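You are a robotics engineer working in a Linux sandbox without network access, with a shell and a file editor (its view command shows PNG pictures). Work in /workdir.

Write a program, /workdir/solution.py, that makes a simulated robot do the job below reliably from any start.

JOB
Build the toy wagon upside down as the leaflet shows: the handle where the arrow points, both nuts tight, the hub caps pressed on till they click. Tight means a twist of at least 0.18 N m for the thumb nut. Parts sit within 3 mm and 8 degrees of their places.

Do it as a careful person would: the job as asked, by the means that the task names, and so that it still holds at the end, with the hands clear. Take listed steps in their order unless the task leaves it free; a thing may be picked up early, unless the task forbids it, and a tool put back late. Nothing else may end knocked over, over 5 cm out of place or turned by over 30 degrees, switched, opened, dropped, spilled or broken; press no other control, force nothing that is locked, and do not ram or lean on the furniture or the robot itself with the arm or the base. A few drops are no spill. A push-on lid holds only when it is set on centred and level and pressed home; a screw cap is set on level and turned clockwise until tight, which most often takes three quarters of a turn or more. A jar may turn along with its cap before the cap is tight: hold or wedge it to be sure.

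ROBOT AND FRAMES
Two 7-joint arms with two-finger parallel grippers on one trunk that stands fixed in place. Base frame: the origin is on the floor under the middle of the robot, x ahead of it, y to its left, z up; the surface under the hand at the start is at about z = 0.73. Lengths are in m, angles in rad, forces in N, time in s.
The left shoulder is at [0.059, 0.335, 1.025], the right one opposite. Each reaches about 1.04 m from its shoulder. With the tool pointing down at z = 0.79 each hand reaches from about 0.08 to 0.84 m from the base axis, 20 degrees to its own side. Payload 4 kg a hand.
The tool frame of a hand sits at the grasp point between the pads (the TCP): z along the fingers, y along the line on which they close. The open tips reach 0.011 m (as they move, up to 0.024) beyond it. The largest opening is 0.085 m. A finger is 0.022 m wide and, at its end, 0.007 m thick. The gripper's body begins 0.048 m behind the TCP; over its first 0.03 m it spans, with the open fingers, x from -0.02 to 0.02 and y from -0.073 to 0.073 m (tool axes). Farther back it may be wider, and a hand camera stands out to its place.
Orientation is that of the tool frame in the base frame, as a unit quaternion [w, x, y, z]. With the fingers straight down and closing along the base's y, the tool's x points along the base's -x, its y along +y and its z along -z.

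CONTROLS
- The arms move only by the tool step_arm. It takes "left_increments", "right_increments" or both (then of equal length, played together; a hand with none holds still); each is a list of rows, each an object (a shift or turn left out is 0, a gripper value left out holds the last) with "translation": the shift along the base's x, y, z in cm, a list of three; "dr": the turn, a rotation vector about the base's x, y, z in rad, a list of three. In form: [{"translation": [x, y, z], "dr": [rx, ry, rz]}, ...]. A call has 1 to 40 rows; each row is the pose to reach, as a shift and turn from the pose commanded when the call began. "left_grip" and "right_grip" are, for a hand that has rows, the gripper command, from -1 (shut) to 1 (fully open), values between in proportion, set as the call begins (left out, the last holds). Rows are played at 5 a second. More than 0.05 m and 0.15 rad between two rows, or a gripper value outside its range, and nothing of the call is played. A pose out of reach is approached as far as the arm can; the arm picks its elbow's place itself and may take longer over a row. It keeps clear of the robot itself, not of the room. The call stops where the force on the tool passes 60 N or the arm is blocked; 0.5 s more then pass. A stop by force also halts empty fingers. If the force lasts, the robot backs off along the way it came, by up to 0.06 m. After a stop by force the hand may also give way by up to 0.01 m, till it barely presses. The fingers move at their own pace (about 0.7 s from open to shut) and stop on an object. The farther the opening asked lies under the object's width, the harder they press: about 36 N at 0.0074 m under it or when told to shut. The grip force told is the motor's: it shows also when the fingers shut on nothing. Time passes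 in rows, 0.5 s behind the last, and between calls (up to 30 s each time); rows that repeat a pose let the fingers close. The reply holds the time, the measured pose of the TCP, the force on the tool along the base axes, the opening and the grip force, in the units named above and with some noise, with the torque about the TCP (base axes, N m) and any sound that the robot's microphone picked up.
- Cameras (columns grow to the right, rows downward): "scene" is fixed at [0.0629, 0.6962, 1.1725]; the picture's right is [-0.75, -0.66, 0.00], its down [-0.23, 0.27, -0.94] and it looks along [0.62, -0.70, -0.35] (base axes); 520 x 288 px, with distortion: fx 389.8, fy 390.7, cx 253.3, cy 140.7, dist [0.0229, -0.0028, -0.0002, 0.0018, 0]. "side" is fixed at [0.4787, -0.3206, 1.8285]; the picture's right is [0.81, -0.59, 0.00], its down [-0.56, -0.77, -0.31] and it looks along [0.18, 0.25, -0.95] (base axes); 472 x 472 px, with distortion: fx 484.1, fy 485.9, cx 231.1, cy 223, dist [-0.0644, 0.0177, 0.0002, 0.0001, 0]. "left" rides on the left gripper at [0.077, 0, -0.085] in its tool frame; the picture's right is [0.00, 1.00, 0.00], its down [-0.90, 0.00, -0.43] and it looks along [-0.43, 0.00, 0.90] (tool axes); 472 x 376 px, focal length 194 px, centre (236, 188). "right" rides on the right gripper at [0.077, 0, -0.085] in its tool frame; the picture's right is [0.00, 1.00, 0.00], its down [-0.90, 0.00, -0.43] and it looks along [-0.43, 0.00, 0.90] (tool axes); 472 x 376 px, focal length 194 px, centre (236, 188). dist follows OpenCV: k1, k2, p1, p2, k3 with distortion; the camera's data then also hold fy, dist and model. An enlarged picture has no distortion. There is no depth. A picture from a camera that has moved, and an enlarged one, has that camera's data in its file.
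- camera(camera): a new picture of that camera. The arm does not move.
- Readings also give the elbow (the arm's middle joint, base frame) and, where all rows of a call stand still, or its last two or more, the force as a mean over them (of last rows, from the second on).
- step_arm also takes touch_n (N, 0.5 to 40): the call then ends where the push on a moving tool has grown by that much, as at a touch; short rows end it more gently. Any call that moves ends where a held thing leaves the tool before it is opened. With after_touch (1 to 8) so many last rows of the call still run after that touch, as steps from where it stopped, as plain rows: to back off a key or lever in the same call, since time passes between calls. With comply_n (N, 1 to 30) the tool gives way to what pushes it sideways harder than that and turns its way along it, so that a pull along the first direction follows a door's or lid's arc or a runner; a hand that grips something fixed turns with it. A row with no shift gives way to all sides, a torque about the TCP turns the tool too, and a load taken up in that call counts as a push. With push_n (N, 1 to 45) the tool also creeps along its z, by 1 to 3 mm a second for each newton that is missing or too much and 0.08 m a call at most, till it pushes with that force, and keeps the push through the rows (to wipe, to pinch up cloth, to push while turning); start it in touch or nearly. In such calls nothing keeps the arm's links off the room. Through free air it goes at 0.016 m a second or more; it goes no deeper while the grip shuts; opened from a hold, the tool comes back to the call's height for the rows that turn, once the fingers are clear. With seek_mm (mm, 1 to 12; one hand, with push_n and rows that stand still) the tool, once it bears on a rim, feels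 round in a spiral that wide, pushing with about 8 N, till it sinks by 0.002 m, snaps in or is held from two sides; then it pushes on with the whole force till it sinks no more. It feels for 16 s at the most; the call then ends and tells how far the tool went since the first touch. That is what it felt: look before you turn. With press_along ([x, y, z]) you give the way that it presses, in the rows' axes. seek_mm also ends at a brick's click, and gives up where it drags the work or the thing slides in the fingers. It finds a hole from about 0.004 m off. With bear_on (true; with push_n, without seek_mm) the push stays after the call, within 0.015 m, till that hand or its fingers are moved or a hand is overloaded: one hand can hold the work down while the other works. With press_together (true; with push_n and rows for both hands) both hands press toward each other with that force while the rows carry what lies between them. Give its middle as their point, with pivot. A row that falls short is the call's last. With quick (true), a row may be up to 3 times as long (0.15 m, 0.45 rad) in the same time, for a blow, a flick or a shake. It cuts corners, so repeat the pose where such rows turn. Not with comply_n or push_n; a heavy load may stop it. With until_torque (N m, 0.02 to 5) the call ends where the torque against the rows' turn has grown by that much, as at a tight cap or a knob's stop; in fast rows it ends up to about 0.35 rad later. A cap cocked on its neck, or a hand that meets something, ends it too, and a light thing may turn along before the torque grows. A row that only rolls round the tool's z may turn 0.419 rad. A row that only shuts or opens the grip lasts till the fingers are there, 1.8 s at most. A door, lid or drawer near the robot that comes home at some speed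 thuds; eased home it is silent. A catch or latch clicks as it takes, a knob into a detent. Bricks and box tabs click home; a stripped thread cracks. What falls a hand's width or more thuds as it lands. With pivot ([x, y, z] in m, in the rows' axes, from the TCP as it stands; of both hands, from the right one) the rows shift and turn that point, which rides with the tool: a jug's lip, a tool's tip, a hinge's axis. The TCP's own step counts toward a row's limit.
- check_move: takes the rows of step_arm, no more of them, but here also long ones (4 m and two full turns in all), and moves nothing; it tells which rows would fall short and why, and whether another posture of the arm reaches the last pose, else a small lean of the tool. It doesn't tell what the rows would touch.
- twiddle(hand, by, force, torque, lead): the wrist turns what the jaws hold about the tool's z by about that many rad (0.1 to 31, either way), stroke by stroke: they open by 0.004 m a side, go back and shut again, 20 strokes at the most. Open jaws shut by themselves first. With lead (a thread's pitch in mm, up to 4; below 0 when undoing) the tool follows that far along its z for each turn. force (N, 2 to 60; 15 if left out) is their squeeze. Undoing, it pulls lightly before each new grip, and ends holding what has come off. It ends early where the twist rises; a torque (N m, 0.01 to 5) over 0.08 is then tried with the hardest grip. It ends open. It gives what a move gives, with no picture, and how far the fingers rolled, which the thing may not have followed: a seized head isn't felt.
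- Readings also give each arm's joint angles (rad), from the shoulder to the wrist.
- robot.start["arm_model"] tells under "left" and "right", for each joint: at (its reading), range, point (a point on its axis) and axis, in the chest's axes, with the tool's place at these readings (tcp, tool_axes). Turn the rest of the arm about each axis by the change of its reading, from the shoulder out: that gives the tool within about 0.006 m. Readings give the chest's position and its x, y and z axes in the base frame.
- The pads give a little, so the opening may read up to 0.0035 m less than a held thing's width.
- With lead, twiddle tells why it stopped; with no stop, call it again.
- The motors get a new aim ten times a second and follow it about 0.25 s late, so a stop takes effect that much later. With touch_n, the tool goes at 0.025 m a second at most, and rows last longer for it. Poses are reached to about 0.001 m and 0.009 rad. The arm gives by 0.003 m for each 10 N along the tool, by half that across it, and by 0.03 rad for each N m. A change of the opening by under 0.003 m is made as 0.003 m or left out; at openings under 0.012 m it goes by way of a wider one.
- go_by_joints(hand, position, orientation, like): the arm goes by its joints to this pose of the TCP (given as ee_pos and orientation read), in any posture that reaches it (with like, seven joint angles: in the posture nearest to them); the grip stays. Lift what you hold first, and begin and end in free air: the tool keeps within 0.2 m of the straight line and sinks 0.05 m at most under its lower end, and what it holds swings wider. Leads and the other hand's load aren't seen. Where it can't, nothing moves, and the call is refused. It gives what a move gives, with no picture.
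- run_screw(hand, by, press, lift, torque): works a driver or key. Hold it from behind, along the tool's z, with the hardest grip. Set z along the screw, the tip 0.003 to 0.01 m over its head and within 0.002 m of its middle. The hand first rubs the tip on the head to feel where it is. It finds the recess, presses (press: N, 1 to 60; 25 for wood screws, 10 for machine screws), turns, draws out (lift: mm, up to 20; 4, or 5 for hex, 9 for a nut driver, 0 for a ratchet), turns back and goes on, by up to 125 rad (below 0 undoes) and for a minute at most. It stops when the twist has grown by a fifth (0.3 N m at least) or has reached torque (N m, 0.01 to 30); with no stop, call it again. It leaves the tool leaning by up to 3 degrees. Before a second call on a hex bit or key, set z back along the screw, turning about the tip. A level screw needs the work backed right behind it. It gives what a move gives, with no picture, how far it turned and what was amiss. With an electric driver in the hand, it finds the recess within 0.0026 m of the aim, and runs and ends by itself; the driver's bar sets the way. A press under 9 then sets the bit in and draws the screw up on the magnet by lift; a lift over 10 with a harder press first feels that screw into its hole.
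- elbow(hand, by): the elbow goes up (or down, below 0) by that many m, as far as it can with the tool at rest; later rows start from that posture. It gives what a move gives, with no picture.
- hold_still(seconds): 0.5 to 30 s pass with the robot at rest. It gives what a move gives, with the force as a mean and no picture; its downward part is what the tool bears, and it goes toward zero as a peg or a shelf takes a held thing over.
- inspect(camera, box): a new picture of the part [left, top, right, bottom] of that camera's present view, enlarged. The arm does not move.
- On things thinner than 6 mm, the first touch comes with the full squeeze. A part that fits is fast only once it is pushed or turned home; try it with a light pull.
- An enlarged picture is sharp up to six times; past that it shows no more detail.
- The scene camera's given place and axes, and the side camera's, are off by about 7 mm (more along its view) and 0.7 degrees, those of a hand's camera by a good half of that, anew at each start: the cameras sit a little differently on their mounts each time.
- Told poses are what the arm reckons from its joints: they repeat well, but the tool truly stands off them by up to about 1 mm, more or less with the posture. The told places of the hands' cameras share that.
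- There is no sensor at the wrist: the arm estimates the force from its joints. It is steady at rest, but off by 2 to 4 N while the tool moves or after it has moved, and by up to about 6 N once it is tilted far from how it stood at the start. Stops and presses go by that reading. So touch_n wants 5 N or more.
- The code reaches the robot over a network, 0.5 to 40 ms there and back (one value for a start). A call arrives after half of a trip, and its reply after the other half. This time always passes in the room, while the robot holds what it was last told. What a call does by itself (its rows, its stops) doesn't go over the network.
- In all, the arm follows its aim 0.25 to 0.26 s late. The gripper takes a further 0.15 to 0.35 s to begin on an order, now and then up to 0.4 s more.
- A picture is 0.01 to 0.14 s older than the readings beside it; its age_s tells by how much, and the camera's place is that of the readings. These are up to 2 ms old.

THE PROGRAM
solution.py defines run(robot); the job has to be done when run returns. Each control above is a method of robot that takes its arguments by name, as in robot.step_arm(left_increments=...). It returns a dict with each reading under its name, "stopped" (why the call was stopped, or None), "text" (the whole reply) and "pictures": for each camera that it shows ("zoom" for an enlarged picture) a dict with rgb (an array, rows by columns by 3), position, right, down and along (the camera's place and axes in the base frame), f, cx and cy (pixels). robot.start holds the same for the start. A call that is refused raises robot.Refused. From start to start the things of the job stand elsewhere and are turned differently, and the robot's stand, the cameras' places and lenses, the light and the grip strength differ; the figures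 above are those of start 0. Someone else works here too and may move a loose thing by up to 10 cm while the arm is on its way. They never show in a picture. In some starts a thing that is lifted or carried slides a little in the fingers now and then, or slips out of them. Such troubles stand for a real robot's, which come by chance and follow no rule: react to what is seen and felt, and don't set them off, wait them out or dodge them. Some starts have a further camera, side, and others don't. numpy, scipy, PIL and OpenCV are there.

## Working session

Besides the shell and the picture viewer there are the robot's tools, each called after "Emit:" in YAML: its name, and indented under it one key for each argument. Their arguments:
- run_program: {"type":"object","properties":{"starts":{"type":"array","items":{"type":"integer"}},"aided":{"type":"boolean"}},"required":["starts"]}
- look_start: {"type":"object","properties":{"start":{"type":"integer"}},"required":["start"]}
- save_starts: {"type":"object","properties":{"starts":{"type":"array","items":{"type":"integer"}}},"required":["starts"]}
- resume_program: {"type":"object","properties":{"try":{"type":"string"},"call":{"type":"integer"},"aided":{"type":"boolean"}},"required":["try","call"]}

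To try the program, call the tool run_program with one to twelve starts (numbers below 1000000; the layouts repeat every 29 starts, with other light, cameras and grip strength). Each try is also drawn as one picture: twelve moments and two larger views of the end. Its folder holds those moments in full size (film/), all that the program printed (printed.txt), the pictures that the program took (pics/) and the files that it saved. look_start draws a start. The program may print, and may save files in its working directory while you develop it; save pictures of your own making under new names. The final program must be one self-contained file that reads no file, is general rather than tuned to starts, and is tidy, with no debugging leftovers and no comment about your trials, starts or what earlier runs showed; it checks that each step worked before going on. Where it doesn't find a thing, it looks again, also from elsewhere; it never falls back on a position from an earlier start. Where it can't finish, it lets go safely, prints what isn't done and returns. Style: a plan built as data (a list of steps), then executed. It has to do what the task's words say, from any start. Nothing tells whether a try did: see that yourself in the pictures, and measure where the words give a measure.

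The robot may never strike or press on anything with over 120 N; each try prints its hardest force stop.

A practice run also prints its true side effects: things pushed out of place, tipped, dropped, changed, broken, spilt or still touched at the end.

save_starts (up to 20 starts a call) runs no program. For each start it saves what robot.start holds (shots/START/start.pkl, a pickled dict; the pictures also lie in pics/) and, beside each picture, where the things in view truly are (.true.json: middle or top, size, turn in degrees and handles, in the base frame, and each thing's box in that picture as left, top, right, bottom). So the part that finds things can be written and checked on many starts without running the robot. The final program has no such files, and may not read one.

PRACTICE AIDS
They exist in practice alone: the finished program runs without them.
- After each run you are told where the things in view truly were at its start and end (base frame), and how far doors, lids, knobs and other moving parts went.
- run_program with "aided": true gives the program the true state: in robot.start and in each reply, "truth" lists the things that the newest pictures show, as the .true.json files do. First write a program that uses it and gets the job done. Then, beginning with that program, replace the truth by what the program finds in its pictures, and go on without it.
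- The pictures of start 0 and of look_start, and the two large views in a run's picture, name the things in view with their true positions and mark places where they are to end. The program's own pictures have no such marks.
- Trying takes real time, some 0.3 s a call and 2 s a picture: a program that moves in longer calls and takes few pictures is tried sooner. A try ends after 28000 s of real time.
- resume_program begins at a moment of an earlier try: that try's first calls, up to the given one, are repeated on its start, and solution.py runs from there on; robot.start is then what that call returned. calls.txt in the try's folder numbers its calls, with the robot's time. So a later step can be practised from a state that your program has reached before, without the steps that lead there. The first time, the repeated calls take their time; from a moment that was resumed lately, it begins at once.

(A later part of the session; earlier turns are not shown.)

```bash
cd /workdir; cat dev/70_planner.py dev/90_run.py dev/harness.py
```

```text
# ---------------------------------------------------------------- choosing grasps

# The tool's pose in a part's frame, the part's width there, how little that hold is liked, whether the part
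# can be fitted in it or only carried, and how far the fingers then sink to bear on what the part lies on.
Hold = namedtuple('Hold', 'tool width cost fits sink')
# An arm takes a thing (posed as it is to be held) in a hold and brings it to a target pose.
Transfer = namedtuple('Transfer', 'score arm thing pose hold target')


def pinch(spot, lean, width, cost=0.0, heading=0.0, deeper=0.0, fits=True, sink=0.0):
    """A hold that puts the lowest end of the fingers at a spot (mm)."""
    R = tool_axes(heading, lean)
    toe = vec(-PAD * np.clip(lean / 0.5, -1, 1), 0, tip_depth(width * MM) - deeper * MM)
    sunk = (PAD - abs(toe[0])) * abs(np.sin(lean))
    return Hold(Pose(vec(*spot) * MM + sunk * Z - R @ toe, R), width * MM, cost, fits, sink * MM)


def nip(height, lean, width, beyond, cost=0.0, fits=False):
    """A hold at any lean, with the finger tips so far beyond a height on a round part's axis (mm)."""
    R = tool_axes(0, lean)
    return Hold(Pose(height * MM * Z - (tip_depth(width * MM) - beyond * MM) * R[:, 2], R), width * MM, cost, fits, 0)


BOLT_HOLDS = [pinch((0, 0, 50), lean, 6, 0.3 * lean, k * np.pi / 6) for lean in (0.0, 0.4, 0.75) for k in range(12)]
HOLDS = {
    BEAM: [pinch((x, 0, 7), lean, 24, abs(lean - 0.74) + abs(x) / 60)
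           for lean in (0.74, 0.45, 0.95, 0.0) for x in (0, -22, 22)],
    HANDLE: [pinch((42, 0, 1.2), lean, 24, abs(lean - 0.4)) for lean in (0.4, 0.65, 0.0)]
            + [pinch((x, 0, 1.2), lean, 24, 0.2, heading, fits=False)
               for x in (80, 110) for lean in (0.0, 0.74) for heading in (0, np.pi)]
            + [pinch((150, y * side, 1), lean, 11.5, 0.5, side * np.pi / 2, fits=False) for side in (1, -1)
               for lean, y in ((0.15, -29), (0.3, -31.5), (0.45, -33), (0.6, -30.5), (0.75, -26.5),
                               (0.3, 23), (0.5, 22), (0.75, 25))],
    WASHER: [pinch((0, 0, -2.4), lean, 22.6, abs(lean - 0.6)) for lean in (0.6, 0.74, 0.45, 0.9, 0.25)]
            + [pinch((0, 0, 1.4), lean, 22.6, 2 + lean, sink=2.4) for lean in (0.0, 0.45, 0.6, 0.74)],
    NUT: [pinch((0, 0, 4.5), 0.0, 27.6)] + [pinch((0, 0, 2), lean, 27.6, fits=False) for lean in (0.5, 0.8)],
    WHEEL: [pinch((0, 0, -11), -np.pi / 2, 58, deeper=10), pinch((0, 0, -7.5), 0.78, 58, 0.6, deeper=1)],
    CAP: [pinch((0, 0, 2), 0.78, 22), pinch((0, 0, 2), 0.5, 22, 0.3), pinch((0, 0, 1.5), 0.0, 22, fits=False),
          nip(10, np.pi / 2, 22, 8, fits=True), nip(8, -np.pi / 2, 22, 8),      # for a cap on its side
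          nip(8, -2.2, 22, 1), nip(8, 2.6, 22, 1)],                             # and for one on its crown
}
CLEAR = 6 * MM        # how far each finger stands off a part before it is gripped
LEAD_IN = 13 * MM     # how far before its bolt or axle a part is lined up


def twins(kind, pose, flips=True):
    """All poses in which a part of this kind looks the same."""
    count = 36 if kind.drum is not None else 2 if kind is BEAM else 1
    sides = [pose] + [pose.nudged(vec(0, 0, 0, np.pi, 0, 0))] * (flips and kind is WHEEL)
    return [side.nudged(vec(0, 0, 0, 0, 0, 2 * np.pi * k / count)) for side in sides for k in range(count)]


def best_pose(arm, hold, poses, cloud, ways):
    """Of some poses of a part, the one that suits the arm best, with its score; the hand must also
    have room with the part shifted by each of ways."""
    rated = []
    for pose in poses:
        tool = pose * hold.tool
        ease = arm.ease(tool)
        if ease > 0:
            across = max(0, -arm.side * tool.p[1] - 0.06)
            rated.append((ease - abs(tool.y[2]) - 0.1 * abs(arm.wrist_joints(tool)[2]) - 4 * across, pose, tool))
    best = (-np.inf, None)
    for score, pose, tool in sorted(rated, key=lambda entry: -entry[0]):
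        if score + 1 <= best[0]:
            break
        tools = [tool.shifted(way) for way in ways]
        gap = min([clearance(t, hold.width + 2 * CLEAR, cloud) for t in tools] + [clearance(tool, hold.width, cloud)])
        if gap > 1.2 * MM and all(arm.ease(t) > 0 for t in tools):
            best = max(best, (score + min(gap / (8 * MM), 1), pose), key=lambda entry: entry[0])
    return best


UPWARD = [h * Z for h in (0.0, 0.02, 0.045)]


def takes(cell, thing, arm, hold, cloud=None):
    """The best way for an arm to take a thing in a hold: its score, and the thing's pose for it."""
    return best_pose(arm, hold, twins(thing.kind, thing.pose), cell.cloud(thing) if cloud is None else cloud, UPWARD)


def fittings(cell, step):
    """The ways in which a step's part can be brought to its place: score, arm, hold and the part's pose."""
    slot = cell.bed * step.slot
    poses = twins(step.kind, slot.shifted(step.drop * slot.z), flips=False)
    ways = [t * (step.travel + LEAD_IN - step.drop) * slot.z for t in (0, 0.5, 1)]
    found = []
    for arm, hold in product(cell.arms, HOLDS[step.kind]):
        if hold.fits and step.side in (None, arm.name):
            score, pose = best_pose(arm, hold, poses, cell.cloud(), ways)
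            if pose is not None:
                found.append((score - hold.cost, arm, hold, pose.shifted(-step.drop * slot.z)))
    return found


def direct_transfer(cell, thing, ways):
    """The best transfer of a thing by one of these ways, or None."""
    transfers = []
    for score, arm, hold, target in ways:
        taking, pose = takes(cell, thing, arm, hold)
        if pose is not None:
            transfers.append(Transfer(score + taking - 10 * norm(thing.middle - target.p), arm, thing, pose, hold, target))
    return max(transfers, key=lambda transfer: transfer.score, default=None)


def resting_poses(kind, spot):
    """How a part can be set down with its middle over a spot."""
    yaws = np.arange(12) * np.pi / 6
    on_side = [kind.resting(spot, np.pi / 2, yaw) for yaw in yaws if kind is CAP]
    return [kind.resting(spot, 0, yaw) for yaw in (yaws if kind.drum is None else [0])] + on_side


SPOTS = [vec(x, side * y) for x in np.arange(0.53, 0.8, 0.03) for y in np.arange(0.14, 0.48, 0.03) for side in (1, -1)]


def staging_transfer(cell, thing, next_holds, keep_out):
    """A transfer that sets a thing down on a free spot nearby, where it can be taken in one of next_holds."""
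    cloud = cell.cloud(thing)
    grasps = [(arm, hold, *takes(cell, thing, arm, hold, cloud)) for arm, hold in product(cell.arms, HOLDS[thing.kind])]
    grasps = sorted([grasp for grasp in grasps if grasp[3] is not None], key=lambda g: g[1].cost - g[2])[:4]
    spots = sorted(SPOTS, key=lambda spot: norm(spot - thing.middle[:2])) if grasps else []
    for (room, least), spot in product(((35 * MM, 1.7), (20 * MM, 1.3), (12 * MM, 0.3)), spots):
        for rest in resting_poses(thing.kind, spot):
            there = Thing(thing.kind, rest)
            if there.cloud[:, 0].min() < TABLE_EDGE + 0.02 or gap_to(there, cloud, room) < room or intrudes(there, keep_out):
                continue
            for arm, hold, _, pose in grasps:
                score, target = best_pose(arm, hold, twins(thing.kind, rest), cloud, UPWARD)
                if score > least and any(takes(cell, there, *then, cloud)[0] > least for then in next_holds):
                    return Transfer(score, arm, thing, pose, hold, target)
    return None


def intrudes(thing, boxes):
    return any(box.distance(thing.cloud).min() < 0 for box in boxes)


# ---------------------------------------------------------------- the job

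ATTEMPTS = 7


def clear_way(cell):
    """Moves aside what lies where the bed has to go."""
    sweep = [BED.boxes[0].grown(12 * MM).moved(pose) for _, way in tows(cell.bed) for pose in way]
    for _ in range(8):
        room = sweep + wagon_room(WORKPLACE)
        thing = next((t for t in cell.things if t.kind in HOLDS and intrudes(t, room if t.kind in (WASHER, NUT, CAP) else sweep)), None)
        if thing is None:
            return
        holds = [(arm, hold) for arm, hold in product(cell.arms, HOLDS[thing.kind])
                 if arm.side * thing.middle[1] >= 0 and hold.fits and (hold.sink or hold.cost < 0.1)]
        transfer = staging_transfer(cell, thing, holds, room)
        if transfer is None:
            raise Trouble(f'a {thing.kind.name} is in the way of the bed')
        carry_out(cell, transfer)
        survey(cell)


def prepare(cell):
    """Gets the cameras and the bed ready for the first part."""
    for arm in cell.arms:
        if not arm.calibrated:
            calibrate(cell, arm)
            survey(cell)
    for _ in range(4):
        if cell.fitted or bed_in_reach(cell.bed):
            return
        clear_way(cell)
        slide_bed(cell, tows(cell.bed)[0][0])
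        survey(cell)


def recover(cell):
    """Puts back what is held, frees the fingers and parks both arms."""
    for arm in cell.arms:
        if arm.load:
            with suppress(Trouble):
                tool = arm.source * arm.load.pose.inverse()
                cell.travel(arm, tool.shifted(25 * MM * Z))
                arm.creep(tool, touch=6)
        arm.load = None
        with suppress(Trouble):
            if not arm.is_at(arm.park):
                if arm.opening > 2 * MM and arm.reading('gripper_force') > 10:
                    arm.grip(min(arm.opening + 2 * CLEAR, OPEN))
                arm.play([arm.pose.shifted(k * 0.015 * Z) for k in (1, 2, 3)])
    for arm in cell.arms:
        try:
            cell.park(arm)
        except Trouble:
            with suppress(Trouble):
                arm.play(arm.path(arm.pose, Pose(arm.park.p, arm.pose.R), 0.04))
                arm.straighten()


def review(cell, step):
    """Brings the list of fitted parts in line with what shows of a step's part; returns its pose there, or None."""
    pose = examine(cell, step)
    if (pose is None) == (step in cell.fitted):
        cell.fitted = [other for other in cell.fitted if other != step] + [step] * (pose is not None)
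        cell.fast.discard(step)
        survey(cell)
    return pose


def accomplish(cell, step):
    """Does a step and checks it, trying again after any trouble; returns what is amiss in the end, or None."""
    fault = 'it does not sit as it should'
    for attempt in range(ATTEMPTS + 1):
        try:
            if attempt or cell.bed is None:
                survey(cell)
            prepare(cell)
            pose = review(cell, step) if attempt else None
            if is_home(cell, step, pose):
                return None
            if attempt < ATTEMPTS:
                fit_part(cell, step) if pose is None else mend(cell, step, pose)
        except Trouble as trouble:
            fault = str(trouble)
            recover(cell)
    return fault


def confirmed(cell, step):
    """Whether a step is seen to hold at the end; a washer is hidden by then."""
    with suppress(Trouble):
        return step in cell.fitted and (step.kind is WASHER or is_home(cell, step, examine(cell, step)))
    return False


def run(robot):
    cell = Cell(robot)
    for step in PLAN:
        fault = accomplish(cell, step)
        if fault:
            print(f'Trouble with the {step}: {fault}.')
        if step not in cell.fitted:
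            break
    undone = [str(step) for step in PLAN if not confirmed(cell, step)]
    print(f"Not done: {', '.join(undone)}." if undone else 'The wagon is built.')


# ================================================================ development harness
import pickle, time, traceback, sys, os
np.set_printoptions(precision=1, suppress=True, linewidth=220)
_H = dict(calls=0, fits=[], t0=time.time(), truth={}, checkpoints=[], surveys=[], cell=None, cpu0=time.process_time())
def note(*a):
    with open('out.txt', 'a') as f: f.write(' '.join(str(x) for x in a) + '\n')
def mmv(v): return np.round(np.asarray(v) * 1000, 1)
def swivel(r, h):
    w, x, y, z = r[h + '_orientation']; P = Pose(r[h + '_ee_pos'], Rotation.from_quat([x, y, z, w]).as_matrix()); S = vec(.059, .335 * SIDES[h], 1.025)
    u = unit(P.p - WRIST * P.z - S); e = np.array(r[h + '_elbow']) - S; out = unit(np.cross(Z, u)); up = np.cross(u, out); q = r[h + '_joint angles']
    _H.setdefault('joints', []).append((_H['calls'], h, q, P.p, P.R))
    return 'sw %.1f q %.1f %.1f %.1f' % (np.arctan2(e @ out * SIDES[h], e @ up), *q[4:])
class Spy:
    def __init__(s, r): s._r = r; s.start = r.start; s.Refused = r.Refused
    def __getattr__(s, name):
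        def f(**k):
            _H['calls'] += 1; _H.setdefault('wall0', time.strftime('%H:%M:%S'))
            t1 = time.time(); r = getattr(s._r, name)(**k); t1 = time.time() - t1
            if r.get('truth') is not None: _H['last_truth'] = r['truth']
            if 'left_ee_pos' in r:
                hs = [h for h in SIDES if h + '_increments' in k or k.get('hand') == h] or list(SIDES)
                extra = {a: b for a, b in r.items() if a not in STD and 'allow' not in a and 'mean' not in a and 'still press' not in a and not a.startswith('stopped')}
                opts = {a: (np.round(b, 2) if isinstance(b, (float, list)) else b) for a, b in k.items() if 'incr' not in a and a not in ('hand', 'position', 'orientation', 'like', 'touch_n')}
                fr = sys._getframe(1); names = []
                while fr and len(names) < 6: names.append(fr.f_code.co_name); fr = fr.f_back
                who = next((n for n in names if n not in ('call', 'play', 'move', 'creep', 'grip', 'wrapped')), '')
                for h in hs:
                    note(f"  #{_H['calls']} {r['time']:.0f}s {who} {name if name != 'step_arm' else len(k[h + '_increments'])} {h[0]}", mmv(r[h + '_ee_pos']), 'F', np.array(r[h + '_ft_force']),
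                         'Tz %.2f' % r[h + '_ft_torque'][2] if name == 'twiddle' or 'push_n' in k or 'until_torque' in k else '', swivel(r, h), 'w %.1f/%.0f' % (1000 * r[h + '_grip_width'], r[h + '_gripper_force']), opts or '', str(r['stopped'] or '').replace('the force on the tool changed by as much as was asked; the commanded pose now lies on the row\'s line, as far along as the tool got', 'TOUCH').replace('stopped in row', 'row'), extra or '', 'REAL %.0f' % t1 if t1 > 8 else '')
            return r
        return f
STD = {'time', 'text', 'stopped', 'pictures', 'truth', 'chest position', 'chest axes'} | {f'{h}_{k}' for h in SIDES for k in ('ee_pos', 'orientation', 'ft_force', 'ft_torque', 'grip_width', 'gripper_force', 'joint angles', 'elbow')}
def pack(view):
    return dict(jpg=cv2.imencode('.png', np.clip(view.rgb, 0, 255).round().astype('u1'))[1], f=view.f, centre=view.centre, told=(view.told.p, view.told.R), camera=(view.camera.p, view.camera.R),
                screens=[(b.low, b.high, b.pose.p, b.pose.R) for b in view.screens])
_fit_shape = fit_shape
def fit_shape(views, shape, prior, spread, reach=4 * MM):
    fit = _fit_shape(views, shape, prior, spread, reach)
    fr = sys._getframe(1); names = []
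    while fr and len(names) < 6: names.append(fr.f_code.co_name); fr = fr.f_back
    if 'identify' in names or 'examine' in names:
        _H['last_fits'] = _H.get('last_fits', []) + [(views, fit)]
        return fit
    who = next((n for n in names if n not in ('close_look', 'grasp', 'sight', 'wrapped')), '')
    _H['fits'].append(dict(view=pack(views[0]), shape=shape.__name__, prior=(prior.p, prior.R), pose=(fit.pose.p, fit.pose.R), spread=spread, reach=reach, support=fit.support, who=who, call=_H['calls'], truth=_H.get('last_truth')))
    note(f"  fit{len(_H['fits']) - 1} {who} {shape.__name__} sup {fit.support:.2f} n {fit.count} at", mmv(fit.pose.p), 'd', mmv(fit.pose.p - prior.p), 'dr', np.degrees(rotvec(fit.pose.R @ prior.R.T)))
    return fit
def traced(name, show=lambda *a, **k: ''):
    fn = globals()[name]
    def wrapped(*a, **k):
        note(f"{name} {show(*a, **k)} [#{_H['calls']} cpu {time.process_time() - _H['cpu0']:.0f} real {time.time() - _H['t0']:.0f}]")
        try: return fn(*a, **k)
        except Trouble as e:
            if not getattr(e, 'noted', 0): note('TROUBLE', name, e); e.noted = 1
            raise
    globals()[name] = wrapped
def show_transfer(cell, t):
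    a = lambda p: np.round(t.arm.attitude(p * t.hold.tool), 2).tolist()
    return f"{t.arm.name} {t.thing.kind.name} {mmv(t.pose.p)} {a(t.pose)} -> {mmv(t.target.p)} {a(t.target)} score {t.score:.2f}"
def checkpoint(cell, step):
    _H['cell'] = cell
    _H['checkpoints'].append(dict(call=_H['calls'], step=str(step), mounts=[a.mount.tolist() for a in cell.arms], gains=[a.gain.tolist() for a in cell.arms], cal=[a.calibrated for a in cell.arms], homes=[a.home.tolist() for a in cell.arms],
                                  bed=[*cell.bed.p.tolist(), cell.bed.yaw], fitted=[PLAN.index(s) for s in cell.fitted], fixtures=[(t.kind.name, t.pose.p.tolist(), t.pose.yaw) for t in cell.things if t.kind not in HOLDS]))
    return step
_examine = examine
def examine(cell, step):
    _H['last_fits'] = []; r = _examine(cell, step); views, fit = max(_H['last_fits'], key=lambda e: e[1].support); place = cell.bed * step.slot
    _H.setdefault('exams', []).append(dict(views=[pack(v) for v in views], step=PLAN.index(step), on=step in cell.fitted, bed=(cell.bed.p, cell.bed.R), pose=(fit.pose.p, fit.pose.R), support=fit.support, truth=_H.get('last_truth')))
    note(f"  exam{len(_H['exams']) - 1} {step} on={step in cell.fitted} sup {fit.support:.2f} n {fit.count} off", mmv(place.local(fit.pose.p)), np.degrees(rotvec(place.R.T @ fit.pose.R)))
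    return r
def truth_things(T):
    out = []
    for t in T:
        c, yaw, n = np.array(t['centre']), np.radians(t['yaw']), t['name']
        foot = vec(c[0], c[1], t['foot_top_z'][0])
        if n == 'wagon bed': out.append(Thing(BED, upright(foot, wrap(yaw + np.pi / 2))))
        if n == 'axle beam': out.append(Thing(BEAM, upright(foot, yaw)))
        if n == 'wagon handle': out.append(Thing(HANDLE, upright(foot - 0.0717 * level(yaw + np.pi / 2), yaw + np.pi / 2)))
        if n == 'thick washer': out.append(Thing(WASHER, upright(foot)))
        if n == 'thumb nut': out.append(Thing(NUT, upright(foot)))
        if n == 'hub cap': out.append(Thing(CAP, upright(foot)))
        if n == 'wagon wheel':
            z = level(yaw + np.pi / 2)
            out.append(Thing(WHEEL, Pose(c, np.stack([Z, np.cross(z, Z), z], axis=1)) if t['tilt'] > 45 else upright(c)))
        if n == 'hub cap' and t['tilt'] > 45: out[-1].pose = upright(c)
    return out
def truth_survey(cell):
    found = []
    for arm in cell.arms: cell.park(arm) if cell.bed else None
    for arm in cell.arms:
        left = 56 if arm.side < 0 else 126
        v = arm.look(box=[left, 0, left + 290, 231]); T = _H['last_truth']
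        _H['surveys'].append(dict(view=pack(v), arm=arm.name, truth=T, fitted=[PLAN.index(s) for s in cell.fitted], opening=arm.opening, tool=(arm.pose.p, arm.pose.R)))
        if cell.bed:
            f = _fit_shape([v], bed_edges, next(t.pose for t in truth_things(T) if t.kind is BED), ON_TABLE); arm.seen = f.pose.p
        found += [t for t in truth_things(T) if not any(t.kind is o.kind and norm(t.pose.p - o.pose.p) < .003 for o in found)]
    cell.bed = next(t.pose for t in found if t.kind is BED)
    for arm in cell.arms: arm.bias = getattr(arm, 'seen', cell.bed.p) - cell.bed.p
    note('  bias', [mmv(a.bias).tolist() for a in cell.arms], 'tilted', [(t['name'], t['centre'], t['yaw'], t['tilt']) for s in _H['surveys'][-2:] for t in s['truth'] if t['centre'][2] < .77 and t['tilt'] > 3 and not (t['name'] == 'wagon wheel' and t['centre'][2] > .762)])
    note('  truth on wagon', [(t.kind.name, mmv(cell.bed.local(t.pose.p)).tolist()) for t in found if t.kind is not BED and t.pose.p[2] > .765], 'bed', mmv(cell.bed.p), round(np.degrees(cell.bed.yaw)))
    fixtures = [t for t in cell.things if t.kind not in HOLDS]
    if not fixtures:
        for kind, fix, side in ((WHEEL, RACK, 1), (WHEEL, RACK, -1), (WASHER, STAND, 0)):
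            a, b = [t.pose.p for t in found if t.kind is kind and t.pose.p[1] * side >= 0]
            fixtures.append(Thing(fix, upright(vec(*(a + b)[:2] / 2, TABLE), bearing(b - a))))
    cell.things = fixtures + [t for t in found if t.kind is not BED and t.pose.p[2] < .768]
def restore(cell, c):
    for a, m, g, k in zip(cell.arms, c['mounts'], c['gains'], c['cal']): a.mount, a.gain, a.calibrated = np.array(m), np.array(g), k
    for a, q in zip(cell.arms, c['homes']): a.home = np.array(q)
    cell.bed = upright(c['bed'][:3], c['bed'][3]); cell.fitted = [PLAN[i] for i in c['fitted']]; cell.fast = set(cell.fitted)
    cell.things = [Thing(globals()[n.upper()], upright(p, y)) for n, p, y in c['fixtures']]
_Cell = Cell
def Cell(robot):
    if RESUME:
        robot.start = dict(robot.start); robot.start['pictures'] = {h: robot.camera(camera=h)['pictures'][h] for h in SIDES}
        robot.start.update({k: v for k, v in robot.hold_still(seconds=0.5).items() if k != 'pictures'})
    cell = _H['cell'] = _Cell(robot)
    if RESUME: restore(cell, RESUME)
    return cell
_run = run
def run(robot):
    if RESUME: _H['calls'] = RESUME['call']
    try: (globals().get('experiment') or _run)(Spy(robot))
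    except Exception: note(traceback.format_exc()); print(traceback.format_exc()[-150:])
    finally:
        note('END', _H.get('wall0'), time.strftime('%H:%M:%S'), 'calls', _H['calls'], 'cpu %.0f real %.0f' % (time.process_time() - _H['cpu0'], time.time() - _H['t0']))
        pickle.dump({k: _H[k] for k in ('fits', 'checkpoints', 'surveys', 'joints', 'exams', 'ids') if k in _H}, open('log.pkl', 'wb'))
_identify, _overview, _survey = identify, overview, survey
def identify(cell, seed, kind):
    _H['last_fits'] = []; r = _identify(cell, seed, kind); views, fit = next((e for e in _H['last_fits'] if r and e[1].pose is r.pose), None) or max(_H['last_fits'], key=lambda e: e[1].merit)
    _H.setdefault('ids', []).append(dict(view=pack(views[0]), kind=kind.name, ok=bool(r), pose=(fit.pose.p, fit.pose.R), support=fit.support, count=fit.count, strength=seed.strength, call=_H['calls']))
    if not r or fit.support < .8 or seed.strength == 1: note(f"  id{len(_H['ids']) - 1} {kind.name} {'ok' if r else 'NO'} {seed.arm.name[0]} s {seed.strength:.2f} sup {fit.support:.2f}/{fit.count} at", mmv(fit.pose.p), 'tilt %.2f' % angle_between(fit.pose.z, Z))
    return r
def overview(arm):
    r = _overview(arm); _H['seen'] = _H.get('seen', []) + (_H.get('last_truth') or [])
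    _H['surveys'].append(dict(view=pack(r[0]), arm=arm.name, truth=_H.get('last_truth'), fitted=[PLAN.index(s) for s in arm.cell.fitted], opening=arm.opening, tool=(arm.pose.p, arm.pose.R), mount=arm.mount, call=_H['calls']))
    return r
def survey(cell):
    _H['seen'] = []; n, m = len(_H['surveys']), len(_H.get('ids', []))
    try: _survey(cell)
    finally:
        odd = []
        for t in cell.wagon()[:1] + cell.things:
            c = [o for o in _H['seen'] if o['name'].endswith(t.kind.name)]; tilt = np.degrees(angle_between(t.pose.z, Z))
            mid = t.pose.at((t.kind.cloud.min(0) + t.kind.cloud.max(0)) / 2) if t.kind is HANDLE else t.middle
            if c:
                o = min(c, key=lambda o: norm(vec(*o['centre']) - mid)); d = 1000 * norm((vec(*o['centre']) - mid)[:2])
                if d > 3.5 or abs(tilt - o['tilt']) > 8: odd.append('ODD %s %s err %.0f tilt %.0f/%.0f' % (t.kind.name, mmv(mid), d, tilt, o['tilt']))
            if t.kind in HOLDS and abs(tilt - np.degrees(t.kind.tilts[0])) > 8: odd.append('TILTED %s %s %.0f' % (t.kind.name, mmv(mid), tilt))
        gone = {l.kind.name: missing(cell, l) for l in LOOKS if missing(cell, l)}
        if cell.bed: note(f"  ov{n} x{(len(_H['surveys']) - n) // 2} ids {len(_H.get('ids', [])) - m} bed", mmv(cell.bed.p[:2]), '%.1f' % np.degrees(cell.bed.yaw), 'bias', mmv(cell.arms[0].bias), 'MISSING %s' % gone if gone and all(a.calibrated for a in cell.arms) else '', *odd,
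                          *(['leaflet %s %.2f' % (mmv(t.pose.p[:2]), t.pose.yaw) for t in cell.things if t.kind is LEAFLET] if n == 0 else []))
if TRUTH_SURVEY: survey = truth_survey
traced('pick', show_transfer); traced('fit_part', checkpoint)
for _n in ('calibrate', 'slide_bed', 'set_down', 'line_up', 'survey', 'recover', 'mend', 'review'): traced(_n)
if FAST:
    def tighten(cell, arm, step):
        let_go(cell, arm); cell.fast.add(step)
    _is_home = is_home
    def is_home(cell, step, pose): return pose is not None if step.kind is NUT else _is_home(cell, step, pose)
```

```bash
cd /workdir; cat dev/80_skills.py
```

```text
# ---------------------------------------------------------------- handling parts

# How far a held part may be off, along and about the tool's axes: as gripped, and if it has slid.
GRIPPED = vec(1.5 * MM, 0.7 * MM, 1.5 * MM, 0.006, 0.006, 0.006)
SLID = vec(6 * MM, 0.7 * MM, 6 * MM, 0.02, 0.2, 0.02)
HOVER = 45 * MM
ASIDE = sorted((0.03 * vec(*steps) for steps in product(range(-4, 5), range(-4, 5), range(3))), key=norm)


def sight(cell, arm, thing, spread, reach=4 * MM):
    """Fits a thing from the nearest place that shows it well, without turning the hand."""
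    points, cloud, here = outline_points(thing.kind.edges, thing.pose), cell.cloud(), arm.pose
    boxes = cell.neighbours(thing)
    best = (cell.in_sight(arm, here, points, boxes) + 0.1, None)
    for shift in ASIDE:
        if best[0] > 1 - 3 * norm(shift):
            break
        tool = here.shifted(shift)
        score = cell.in_sight(arm, tool, points, boxes) - 3 * norm(shift)
        if score > best[0] and arm.ease(tool) > 0 and cell.room(arm, tool, cloud) > 8 * MM:
            best = (score, tool)
    if best[1] is not None:
        cell.travel(arm, best[1])
    return fit_shape([cell.picture(arm, points, reach + 2 * MM, boxes)], thing.kind.edges, thing.pose, spread, reach)


def trusted(fit, kind):
    if fit.support < GOOD_FIT:
        raise Trouble(f'the {kind.name} is not where it was seen')
    return fit.pose


def close_look(cell, transfer):
    """Where the thing to be taken truly lies; if it lies otherwise than it seemed from afar, that is noted."""
    arm, thing, kind = transfer.arm, transfer.thing, transfer.thing.kind
    fit = sight(cell, arm, Thing(kind, transfer.pose), lying_spread(kind, transfer.pose), 8 * MM)
    cell.things = [other for other in cell.things if other is not thing]
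    found = fit.support < 0.8 and thing.seed and identify(cell, Seed(1, arm, thing.middle, thing.pose.yaw), kind)
    if found and (fit.support < GOOD_FIT or max(twin.z @ fit.pose.z for twin in twins(kind, found.pose)) < 0.99):
        cell.things.append(Thing(kind, found.pose, thing.seed))
        raise Trouble(f'the {kind.name} lies otherwise than it seemed')
    return trusted(fit, kind)


def grasp(cell, transfer):
    """Shuts the fingers on a thing in the planned hold; returns its pose once they have centred it."""
    arm, kind, hold = transfer.arm, transfer.thing.kind, transfer.hold
    arm.grip(min(hold.width + 2 * CLEAR + 8 * MM * (kind is WHEEL), OPEN))
    cell.travel(arm, (transfer.pose * hold.tool).shifted(HOVER * Z))
    pose = close_look(cell, transfer)
    tool = pose * hold.tool
    if norm(arm.pose.p - tool.p - HOVER * Z) > 0.015:
        cell.travel(arm, tool.shifted(HOVER * Z))
    if arm.creep(tool.shifted((HOVER - 5 * MM) * Z), tool.shifted(4 * MM * Z)) or arm.creep(tool.shifted(-hold.sink * Z)):
        raise Trouble(f'the fingers met something on the way to the {kind.name}')
    arm.grip(0)
    if abs(arm.opening - hold.width + 1.5 * MM) > 4 * MM:
        raise Trouble(f'the fingers did not close on the {kind.name}')
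    return pose.shifted((arm.pose.p - tool.p) @ arm.pose.y * arm.pose.y)


def pick(cell, transfer):
    arm = transfer.arm
    arm.source = grasp(cell, transfer)
    arm.load = Thing(transfer.thing.kind, arm.pose.inverse() * arm.source)
    arm.move(arm.pose.shifted(20 * MM * Z), 0.05)


def check_load(cell, arm):
    """Looks how the part now sits in the fingers."""
    kind, tool = arm.load.kind, arm.pose
    pose, axes, arm.load = tool * arm.load.pose, arm.load.pose.R, None
    view = cell.picture(arm, outline_points(kind.edges, pose), 7 * MM)
    fit = None
    for spread, reach in ((GRIPPED, 2 * MM), (SLID, 7 * MM)):
        trial = fit_shape([view], kind.edges, pose, own_spread(kind, spread, axes), reach)
        fit = trial if fit is None or trial.support > fit.support + 0.1 else fit
    arm.load = Thing(kind, tool.inverse() * (pose if fit.support < GOOD_FIT else fit.pose))
    if fit.support < GOOD_FIT:
        raise Trouble(f'the {kind.name} sits askew in the fingers')


def let_go(cell, arm, away=Z):
    """Opens the fingers a little and draws them clear."""
    arm.load = None
    arm.grip(min(arm.opening + 2 * CLEAR + 2 * MM, OPEN))
    arm.move(arm.pose.shifted(35 * MM * away), 0.06)


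def set_down(cell, arm, target):
    """Puts the held part on the table."""
    cell.travel(arm, (target * arm.load.pose.inverse()).shifted(25 * MM * Z))
    with suppress(Trouble):
        check_load(cell, arm)
    tool = target * arm.load.pose.inverse()
    arm.creep(tool.shifted(20 * MM * Z), tool, touch=6)
    cell.things.append(Thing(arm.load.kind, target))
    let_go(cell, arm)


def carry_out(cell, transfer):
    pick(cell, transfer)
    set_down(cell, transfer.arm, transfer.target)
    cell.park(transfer.arm)


# ---------------------------------------------------------------- bringing the bed within reach

WORKPLACE = upright(vec(0.598, -0.015, TABLE))


def bed_in_reach(bed):
    return norm(bed.p - WORKPLACE.p) < 15 * MM and abs(bed.yaw) < 0.1


def towed(bed, end):
    """The poses that the bed goes through when one bolt is drawn straight to its spot at the workplace."""
    bolt = BOLT_X[end] * X
    start, goal = bed.at(bolt), WORKPLACE.at(bolt)
    trail = -np.sign(bolt[0]) * 0.17 * X   # the point that follows the bolt like a trailer's axle
    poses = [bed]
    for spot in np.linspace(start, goal, int(norm(goal - start) / 0.01) + 2)[1:]:
        yaw = bearing((spot - poses[-1].at(bolt + trail)) * np.sign(bolt[0]))
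        poses.append(upright(spot, yaw) * Pose(-bolt))
    return poses


def tows(bed):
    """The bolts to draw, one after the other, to bring the bed to the workplace, each with the bed's way."""
    found = []
    while not bed_in_reach(bed) and len(found) < 4:
        off = {end: norm(bed.at(x * X) - WORKPLACE.at(x * X)) for end, x in BOLT_X.items()}
        end = 'rear' if off['rear'] > 0.02 and bed.at(BOLT_X['rear'] * X)[0] > 0.54 else max(off, key=off.get)
        found.append((end, towed(bed, end)))
        bed = found[-1][1][-1]
    return found


def slide_bed(cell, end):
    """Draws the bed by one of its bolts to the workplace."""
    bolt, cloud = BOLT_X[end] * X, np.concatenate([thing.cloud for thing in cell.things])
    options = []
    for arm, hold in product(cell.arms, BOLT_HOLDS):
        tools = [hold.tool.shifted(bed.at(bolt)) for bed in (cell.bed, WORKPLACE)]
        ease = min(arm.ease(tool.shifted(h * Z)) for tool in tools for h in (0, 0.07))
        if ease > 0 and min(clearance(tool, 0.03, cloud) for tool in arm.path(*tools, 0.02) + tools) > 10 * MM:
            options.append((ease - hold.cost - 0.2 * abs(arm.wrist_joints(tools[0])[2]), arm, hold))
    if not options:
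        raise Trouble('no hand can take the bed by a bolt')
    _, arm, hold = max(options, key=lambda option: option[0])
    arm.grip(0.03)
    cell.travel(arm, hold.tool.shifted(cell.bed.at(bolt) + 0.06 * Z))
    cell.bed = flat(trusted(sight(cell, arm, Thing(BED, cell.bed), ON_TABLE), BED))
    arm.move(hold.tool.shifted(cell.bed.at(bolt) + 0.06 * Z))
    arm.move(hold.tool.shifted(cell.bed.at(bolt)), 0.06)
    arm.grip(0)
    arm.move(hold.tool.shifted(WORKPLACE.at(bolt)), 0.05)
    cell.bed = towed(cell.bed, end)[-1]
    let_go(cell, arm)
    cell.park(arm)


# ---------------------------------------------------------------- fitting parts

STAND_OFF = 8 * MM     # how far off the wagon a helping hand comes down
TIGHT = 0.3            # N m
DRAG = 3 * MM          # how far the arm gives when a part rubs on its axle
WHEEL_SAG = 0.4 * MM   # how far a wheel hangs below the middle of its axle
SPINNING_HAND = np.concatenate([drum_cloud(0.077, -0.083, 0.024), drum_cloud(0.107, -0.3, -0.083)])
ON_WAGON = vec(3 * MM, 3 * MM, 0.7 * MM, 0.005, 0.005, 0.03)


def landmark(step):
    """The part of the wagon by which a step's part is lined up: its kind, its pose on the bed, and its spread."""
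    if step.kind is WHEEL:
        return BEAM, Step(BEAM, step.end).slot, ON_WAGON
    if step.kind is CAP:
        return WHEEL, Step(WHEEL, step.end, step.side).slot, vec(2 * MM, 3 * MM, 2 * MM, 0.03, 0.03, 0.03)
    return BED, Pose(), ON_TABLE


def line_up(cell, arm, step, slot):
    """Brings the held part just before its bolt or axle, and returns where its slot is as this camera sees it."""
    def before(slot, lead=LEAD_IN):
        return slot.shifted((step.travel + lead) * slot.z) * arm.load.pose.inverse()

    cell.travel(arm, before(cell.bed * slot))
    kind, place, spread = landmark(step)
    pose = trusted(sight(cell, arm, Thing(kind, cell.bed * place), own_spread(kind, spread)), kind)
    if kind is WHEEL:
        off = pose.p + WHEEL_SAG * Z - cell.bed.at(place.p)
        seen = (cell.bed * slot).shifted(off - off @ cell.bed.y * cell.bed.y)
    else:
        seen = pose * place.inverse() * slot
    if norm(arm.pose.p - before(seen).p) > 0.015:
        cell.travel(arm, before(seen))
    check_load(cell, arm)
    arm.creep(before(seen, 6 * MM))
    return seen


def push_on(cell, arm, step, slot, short):
    """Slides the held part along its bolt or axle till it is short of its place by so much."""
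    slot = line_up(cell, arm, step, slot)
    tool, way = slot.shifted(short * slot.z) * arm.load.pose.inverse(), step.travel - short
    beyond = DRAG if step.side or step.kind is NUT else 0
    arm.creep(tool.shifted((way + 2 * MM) * slot.z), tool.shifted(-beyond * slot.z), touch=6, step=min(way / 3, 4 * MM))
    left = (arm.pose.p - tool.p) @ slot.z
    if left > min(0.6 * way, 6 * MM):
        arm.move(tool.shifted((way + LEAD_IN) * slot.z), 0.05)
        raise Trouble(f'the {step} stuck {left / MM:.0f} mm short')


def brace(cell, arm, tools, way, keep_off):
    """Brings an arm's shut fingers just before the wagon, to go on along a way, at the best of some poses."""
    cloud = cell.cloud()

    def score(tool):
        before = tool.shifted(-STAND_OFF * way)
        ease = min(arm.ease(tool), arm.ease(before.shifted(0.04 * Z)))
        room = ease > 0 and min(clearance(before, 0, cloud) / (5 * MM), clearance(tool, 0, keep_off) / (25 * MM), 1)
        return ease + 2 * room if room > 0.3 else -1

    tool = max(tools, key=score)
    if score(tool) < 0:
        raise Trouble(f'the {arm.name} hand has no room to hold the wagon')
    arm.grip(0)
    cell.travel(arm, tool.shifted(-STAND_OFF * way))
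    return tool


def hold_down(cell, arm, step):
    """Presses the bed onto the table, away from the nut that the other hand is to turn."""
    away = -np.sign(BOLT_X[step.end])
    tools = [cell.bed * pinch((away * x, arm.side * 42, DECK / MM), lean, 0, heading=heading - arm.side * np.pi / 2).tool
             for x in (30, 10, 96) for lean in (0.8, 0.6, 1.0) for heading in (0, 0.35, -0.35, 0.7, -0.7)]
    tool = brace(cell, arm, tools, -Z, cell.other(arm).pose.at(SPINNING_HAND))
    if not arm.creep(tool.shifted(-12 * MM * Z), touch=6, step=2 * MM):
        raise Trouble('the fingers did not meet the bed')
    arm.play([arm.pose] * 8, push_n=14, press_along=[0, 0, -1], bear_on=True)


def back_up(cell, arm, end):
    """Stands an arm's shut fingers just beyond its own end of an axle."""
    cap = Step(CAP, end, arm.name)
    length = CAPPED_END + SNAP * (cap not in cell.fast) if cap in cell.fitted else AXLE_END
    spot = vec(BOLT_X[end], arm.side * (length + PAD + 1 * MM), DECK + AXLE_HEIGHT - 12 * MM) / MM
    tool = cell.bed * pinch(spot, 0.0, 0, heading=arm.side * np.pi / 2).tool
    arm.creep(brace(cell, arm, [tool], -arm.side * cell.bed.y, cell.other(arm).cloud))


def stand_back(cell, arm):
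    arm.move(arm.pose.shifted(12 * MM * arm.side * cell.bed.y), 0.05)


def tighten(cell, arm, step):
    """Screws down the nut between the fingers while the other hand keeps the bed from turning along."""
    helper, arm.load = cell.other(arm), None
    hold_down(cell, helper, step)
    for _ in range(5):
        stopped = cell.call('twiddle', hand=arm.name, by=25, torque=TIGHT, lead=PITCH / MM)['stopped']
        if stopped:
            break
    arm.move(arm.pose.shifted(0.04 * Z))
    arm.play(arm.path(arm.pose, Pose(arm.park.p, arm.pose.R), 0.04))
    arm.straighten()
    helper.play([helper.pose.shifted(k * 0.015 * Z) for k in (1, 2, 3)])
    if 'torque asked' not in str(stopped):
        raise Trouble(f'the {step} did not come tight')
    cell.fast.add(step)


def squeeze(cell, step):
    """With a hand at each end of an axle, presses ever harder till its loose cap clicks."""
    (left, right), clicks = cell.arms, cell.clicks
    for force in (15, 22, 29, 36, 45):
        stopped = cell.call('step_arm', **left.rows([left.pose] * 7), **right.rows([right.pose] * 7), push_n=force,
                            press_together=True, pivot=list((left.pose.p - right.pose.p) / 2))['stopped']
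        if stopped or cell.clicks > clicks:
            break
    apart = [k * 4 * MM * cell.bed.y for k in (1, 2, 3, 3)]
    cell.call('step_arm', **left.rows([left.pose.shifted(d) for d in apart]),
              **right.rows([right.pose.shifted(-d) for d in apart]))
    if cell.clicks == clicks:
        raise Trouble(f'the {step} did not click')
    cell.fast.add(step)


def lay_on(cell, arm, step, slot):
    push_on(cell, arm, step, slot, step.drop)
    cell.fitted.append(step)
    let_go(cell, arm)


def screw_on(cell, arm, step, slot):
    push_on(cell, arm, step, slot, THREAD)
    cell.fitted.append(step)
    tighten(cell, arm, step)


def slide_on(cell, arm, step, slot):
    back_up(cell, cell.other(arm), step.end)
    lay_on(cell, arm, step, slot)
    stand_back(cell, cell.other(arm))


def press_on(cell, arm, step, slot):
    back_up(cell, cell.other(arm), step.end)
    clicks = cell.clicks
    push_on(cell, arm, step, slot, SNAP + 1 * MM)
    cell.fitted.append(step)
    let_go(cell, arm, unit(Z + (cell.bed * slot).z))
    if cell.clicks > clicks:
        cell.fast.add(step)
        stand_back(cell, cell.other(arm))
    else:
        back_up(cell, arm, step.end)
        squeeze(cell, step)


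SEATING = {BEAM: lay_on, HANDLE: lay_on, WASHER: lay_on, NUT: screw_on, WHEEL: slide_on, CAP: press_on}


def take_part(cell, step):
    """Takes the handiest part for a step, if need be by way of a better spot; returns the transfer."""
    for _ in range(4):
        ways = fittings(cell, step)
        parts = [thing for thing in cell.things if thing.kind is step.kind]
        if not ways or not parts:
            raise Trouble(f'no {step.kind.name} is in sight' if ways else f'no hand can reach the place of the {step}')
        transfers = [t for t in (direct_transfer(cell, thing, ways) for thing in parts) if t]
        if transfers:
            transfer = max(transfers, key=lambda t: t.score)
            pick(cell, transfer)
            return transfer
        holds = [(arm, hold) for _, arm, hold, _ in ways]
        staging = next((t for t in (staging_transfer(cell, thing, holds, wagon_room(cell.bed)) for thing in parts) if t), None)
        if staging is None:
            break
        carry_out(cell, staging)
        survey(cell)
    raise Trouble(f'no hand can take the {step.kind.name} the right way')


def fit_part(cell, step):
    transfer = take_part(cell, step)
    arm, slot = transfer.arm, cell.bed.inverse() * transfer.target
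    for last_try in (False, False, True):
        try:
            return SEATING[step.kind](cell, arm, step, slot)
        except Trouble:
            if last_try or not arm.load:
                raise


def mend(cell, step, pose):
    """Finishes a step whose part is on its bolt or axle, but not home."""
    if step.kind is CAP:
        for arm in cell.arms:
            back_up(cell, arm, step.end)
        return squeeze(cell, step)
    cell.fitted.remove(step)
    transfer = direct_transfer(cell, Thing(step.kind, pose), fittings(cell, step))
    cell.fitted.append(step)
    if transfer is None:
        raise Trouble(f'the {step} is not home, and no hand can take it')
    arm = transfer.arm
    if step.side:
        back_up(cell, cell.other(arm), step.end)
    held = grasp(cell, transfer)
    if step.kind is NUT:
        return tighten(cell, arm, step)
    slot = max(twins(step.kind, transfer.target), key=lambda twin: np.trace(twin.R.T @ held.R))
    home = Pose(held.p - ((held.p - slot.p) @ slot.z + DRAG) * slot.z, slot.R)
    arm.creep(home * held.inverse() * arm.pose, touch=6, step=2 * MM)
    let_go(cell, arm)
    if step.side:
        stand_back(cell, cell.other(arm))


def examine(cell, step):
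    """Looks for a step's part on the wagon, from several places if it ought to be there; returns its pose, or None."""
    kind, place, expected = step.kind, cell.bed * step.slot, step in cell.fitted
    priors = [place.shifted(out * place.z) for out in np.arange(0, min(step.travel, 0.03), 4 * MM)]
    if kind is HANDLE:   # until its nut is tight it droops over the beam's edge
        priors += [place.turned(droop * place.y, place.at(12 * MM * X)) for droop in (0.04, 0.08, 0.12)]
    points = np.concatenate([outline_points(kind.edges, prior) for prior in priors])
    spread = own_spread(kind, vec(0.7 * MM, 0.7 * MM, 3 * MM, 0.02, 0.02, 0.1))
    for _ in lookouts(cell):
        views = []
        for arm in cell.arms:
            if step.side in (None, arm.name):
                views.append(cell.picture(arm, points, 5 * MM, cell.neighbours(Thing(kind, place))))
                views[-1].camera = views[-1].camera.shifted(-arm.bias)
        fit = max((fit_shape(views, kind.edges, prior, spread, 0) for prior in priors), key=lambda fit: fit.support)
        seen = fit.support > (0.66 if expected else 0.75)
        if seen or not expected:
            break
    for arm in cell.arms:
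        cell.park(arm)
    return fit.pose if seen else None


def is_home(cell, step, pose):
    """Whether a part that shows at a pose on the wagon needs nothing more; its nut will bring a washer down."""
    if pose is None or step.kind in (NUT, CAP) and step not in cell.fast:
        return False
    place = cell.bed * step.slot
    turned = step.kind.drum is None and abs(wrap(pose.yaw - place.yaw)) > 0.1
    return step.kind is WASHER or norm(pose.p - place.p) < 3 * MM and not turned


def wagon_room(bed):
    """The space that the finished wagon and the hands at its axles need."""
    return [mm_box((-125, -125, -5), (125, 125, 100)).moved(bed), mm_box((0, -70, -5), (330, 70, 100)).moved(bed)]
```

```bash
cd /workdir; for s in 58 60 61 63 65 68 70 73; do echo "== $s"; ls -la runs/024_start$s | tail -n +4 | awk '{print $5,$9}' | tr '\n' ' '; echo; grep -n 'TROUBLE\|^END' runs/024_start$s/out.txt | cut -c1-150 | head -20; done
```

```text
== 58
11863 calls.txt 1679355 film.png 46703 out.txt 267 printed.txt 93648 solution.py 
387:TROUBLE fit_part no hand can take the washer the right way
406:TROUBLE fit_part no hand can take the washer the right way
425:TROUBLE fit_part no hand can take the washer the right way
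444:TROUBLE fit_part no hand can take the washer the right way
463:TROUBLE fit_part no hand can take the washer the right way
482:TROUBLE fit_part no hand can take the washer the right way
501:TROUBLE fit_part no hand can take the washer the right way
522:END 05:26:19 05:39:32 calls 592 cpu 231 real 793
== 60
17366 calls.txt 1609329 film.png 80918 out.txt 85 printed.txt 93648 solution.py 
127:TROUBLE pick the beam is not where it was seen
725:TROUBLE fit_part the right hand has no room to hold the wagon
847:END 05:26:33 05:49:56 calls 844 cpu 169 real 1403
== 61
15100 calls.txt 1600926 film.png 72363 out.txt 92 printed.txt 93648 solution.py 
189:TROUBLE pick the handle is not where it was seen
749:END 05:26:19 05:47:15 calls 737 cpu 149 real 1256
== 63
16245 calls.txt 1675848 film.png 79101 out.txt 85 printed.txt 93648 solution.py 
152:TROUBLE pick the beam is not where it was seen
332:TROUBLE pick the fingers did not close on the washer
799:END 05:26:33 05:48:40 calls 790 cpu 154 real 1327
== 65
3332 calls.txt 1537268 film.png 29326949 log.pkl 11247 out.txt 293 printed.txt 93648 solution.py 
76:TROUBLE pick the cap is not where it was seen
141:END 05:26:33 05:31:33 calls 173 cpu 84 real 300
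== 68
13145 calls.txt 1668342 film.png 65139 out.txt 24 printed.txt 93648 solution.py 
233:TROUBLE pick the fingers did not close on the washer
464:TROUBLE pick the fingers did not close on the cap
665:END 05:26:19 05:47:04 calls 644 cpu 130 real 1245
== 70
2620 calls.txt 1428633 film.png 33823 log.pkl 33682 out.txt 298 printed.txt 93648 solution.py 
11:TROUBLE survey the right arm did not get to its pose
32:TROUBLE survey the right arm did not get to its pose
53:TROUBLE survey the right arm did not get to its pose
74:TROUBLE survey the right arm did not get to its pose
95:TROUBLE survey the right arm did not get to its pose
116:TROUBLE survey the right arm did not get to its pose
137:TROUBLE survey the right arm did not get to its pose
158:TROUBLE survey the right arm did not get to its pose
170:END 05:26:19 05:27:32 calls 145 cpu 1 real 73
== 73
8605 calls.txt 1636053 film.png 29687 out.txt 273 printed.txt 93648 solution.py 
213:TROUBLE fit_part no handle is in sight
230:TROUBLE fit_part no handle is in sight
246:TROUBLE fit_part no handle is in sight
263:TROUBLE fit_part no handle is in sight
279:TROUBLE fit_part no handle is in sight
296:TROUBLE fit_part no handle is in sight
312:TROUBLE fit_part no handle is in sight
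330:END 05:26:34 05:35:47 calls 425 cpu 119 real 554
```

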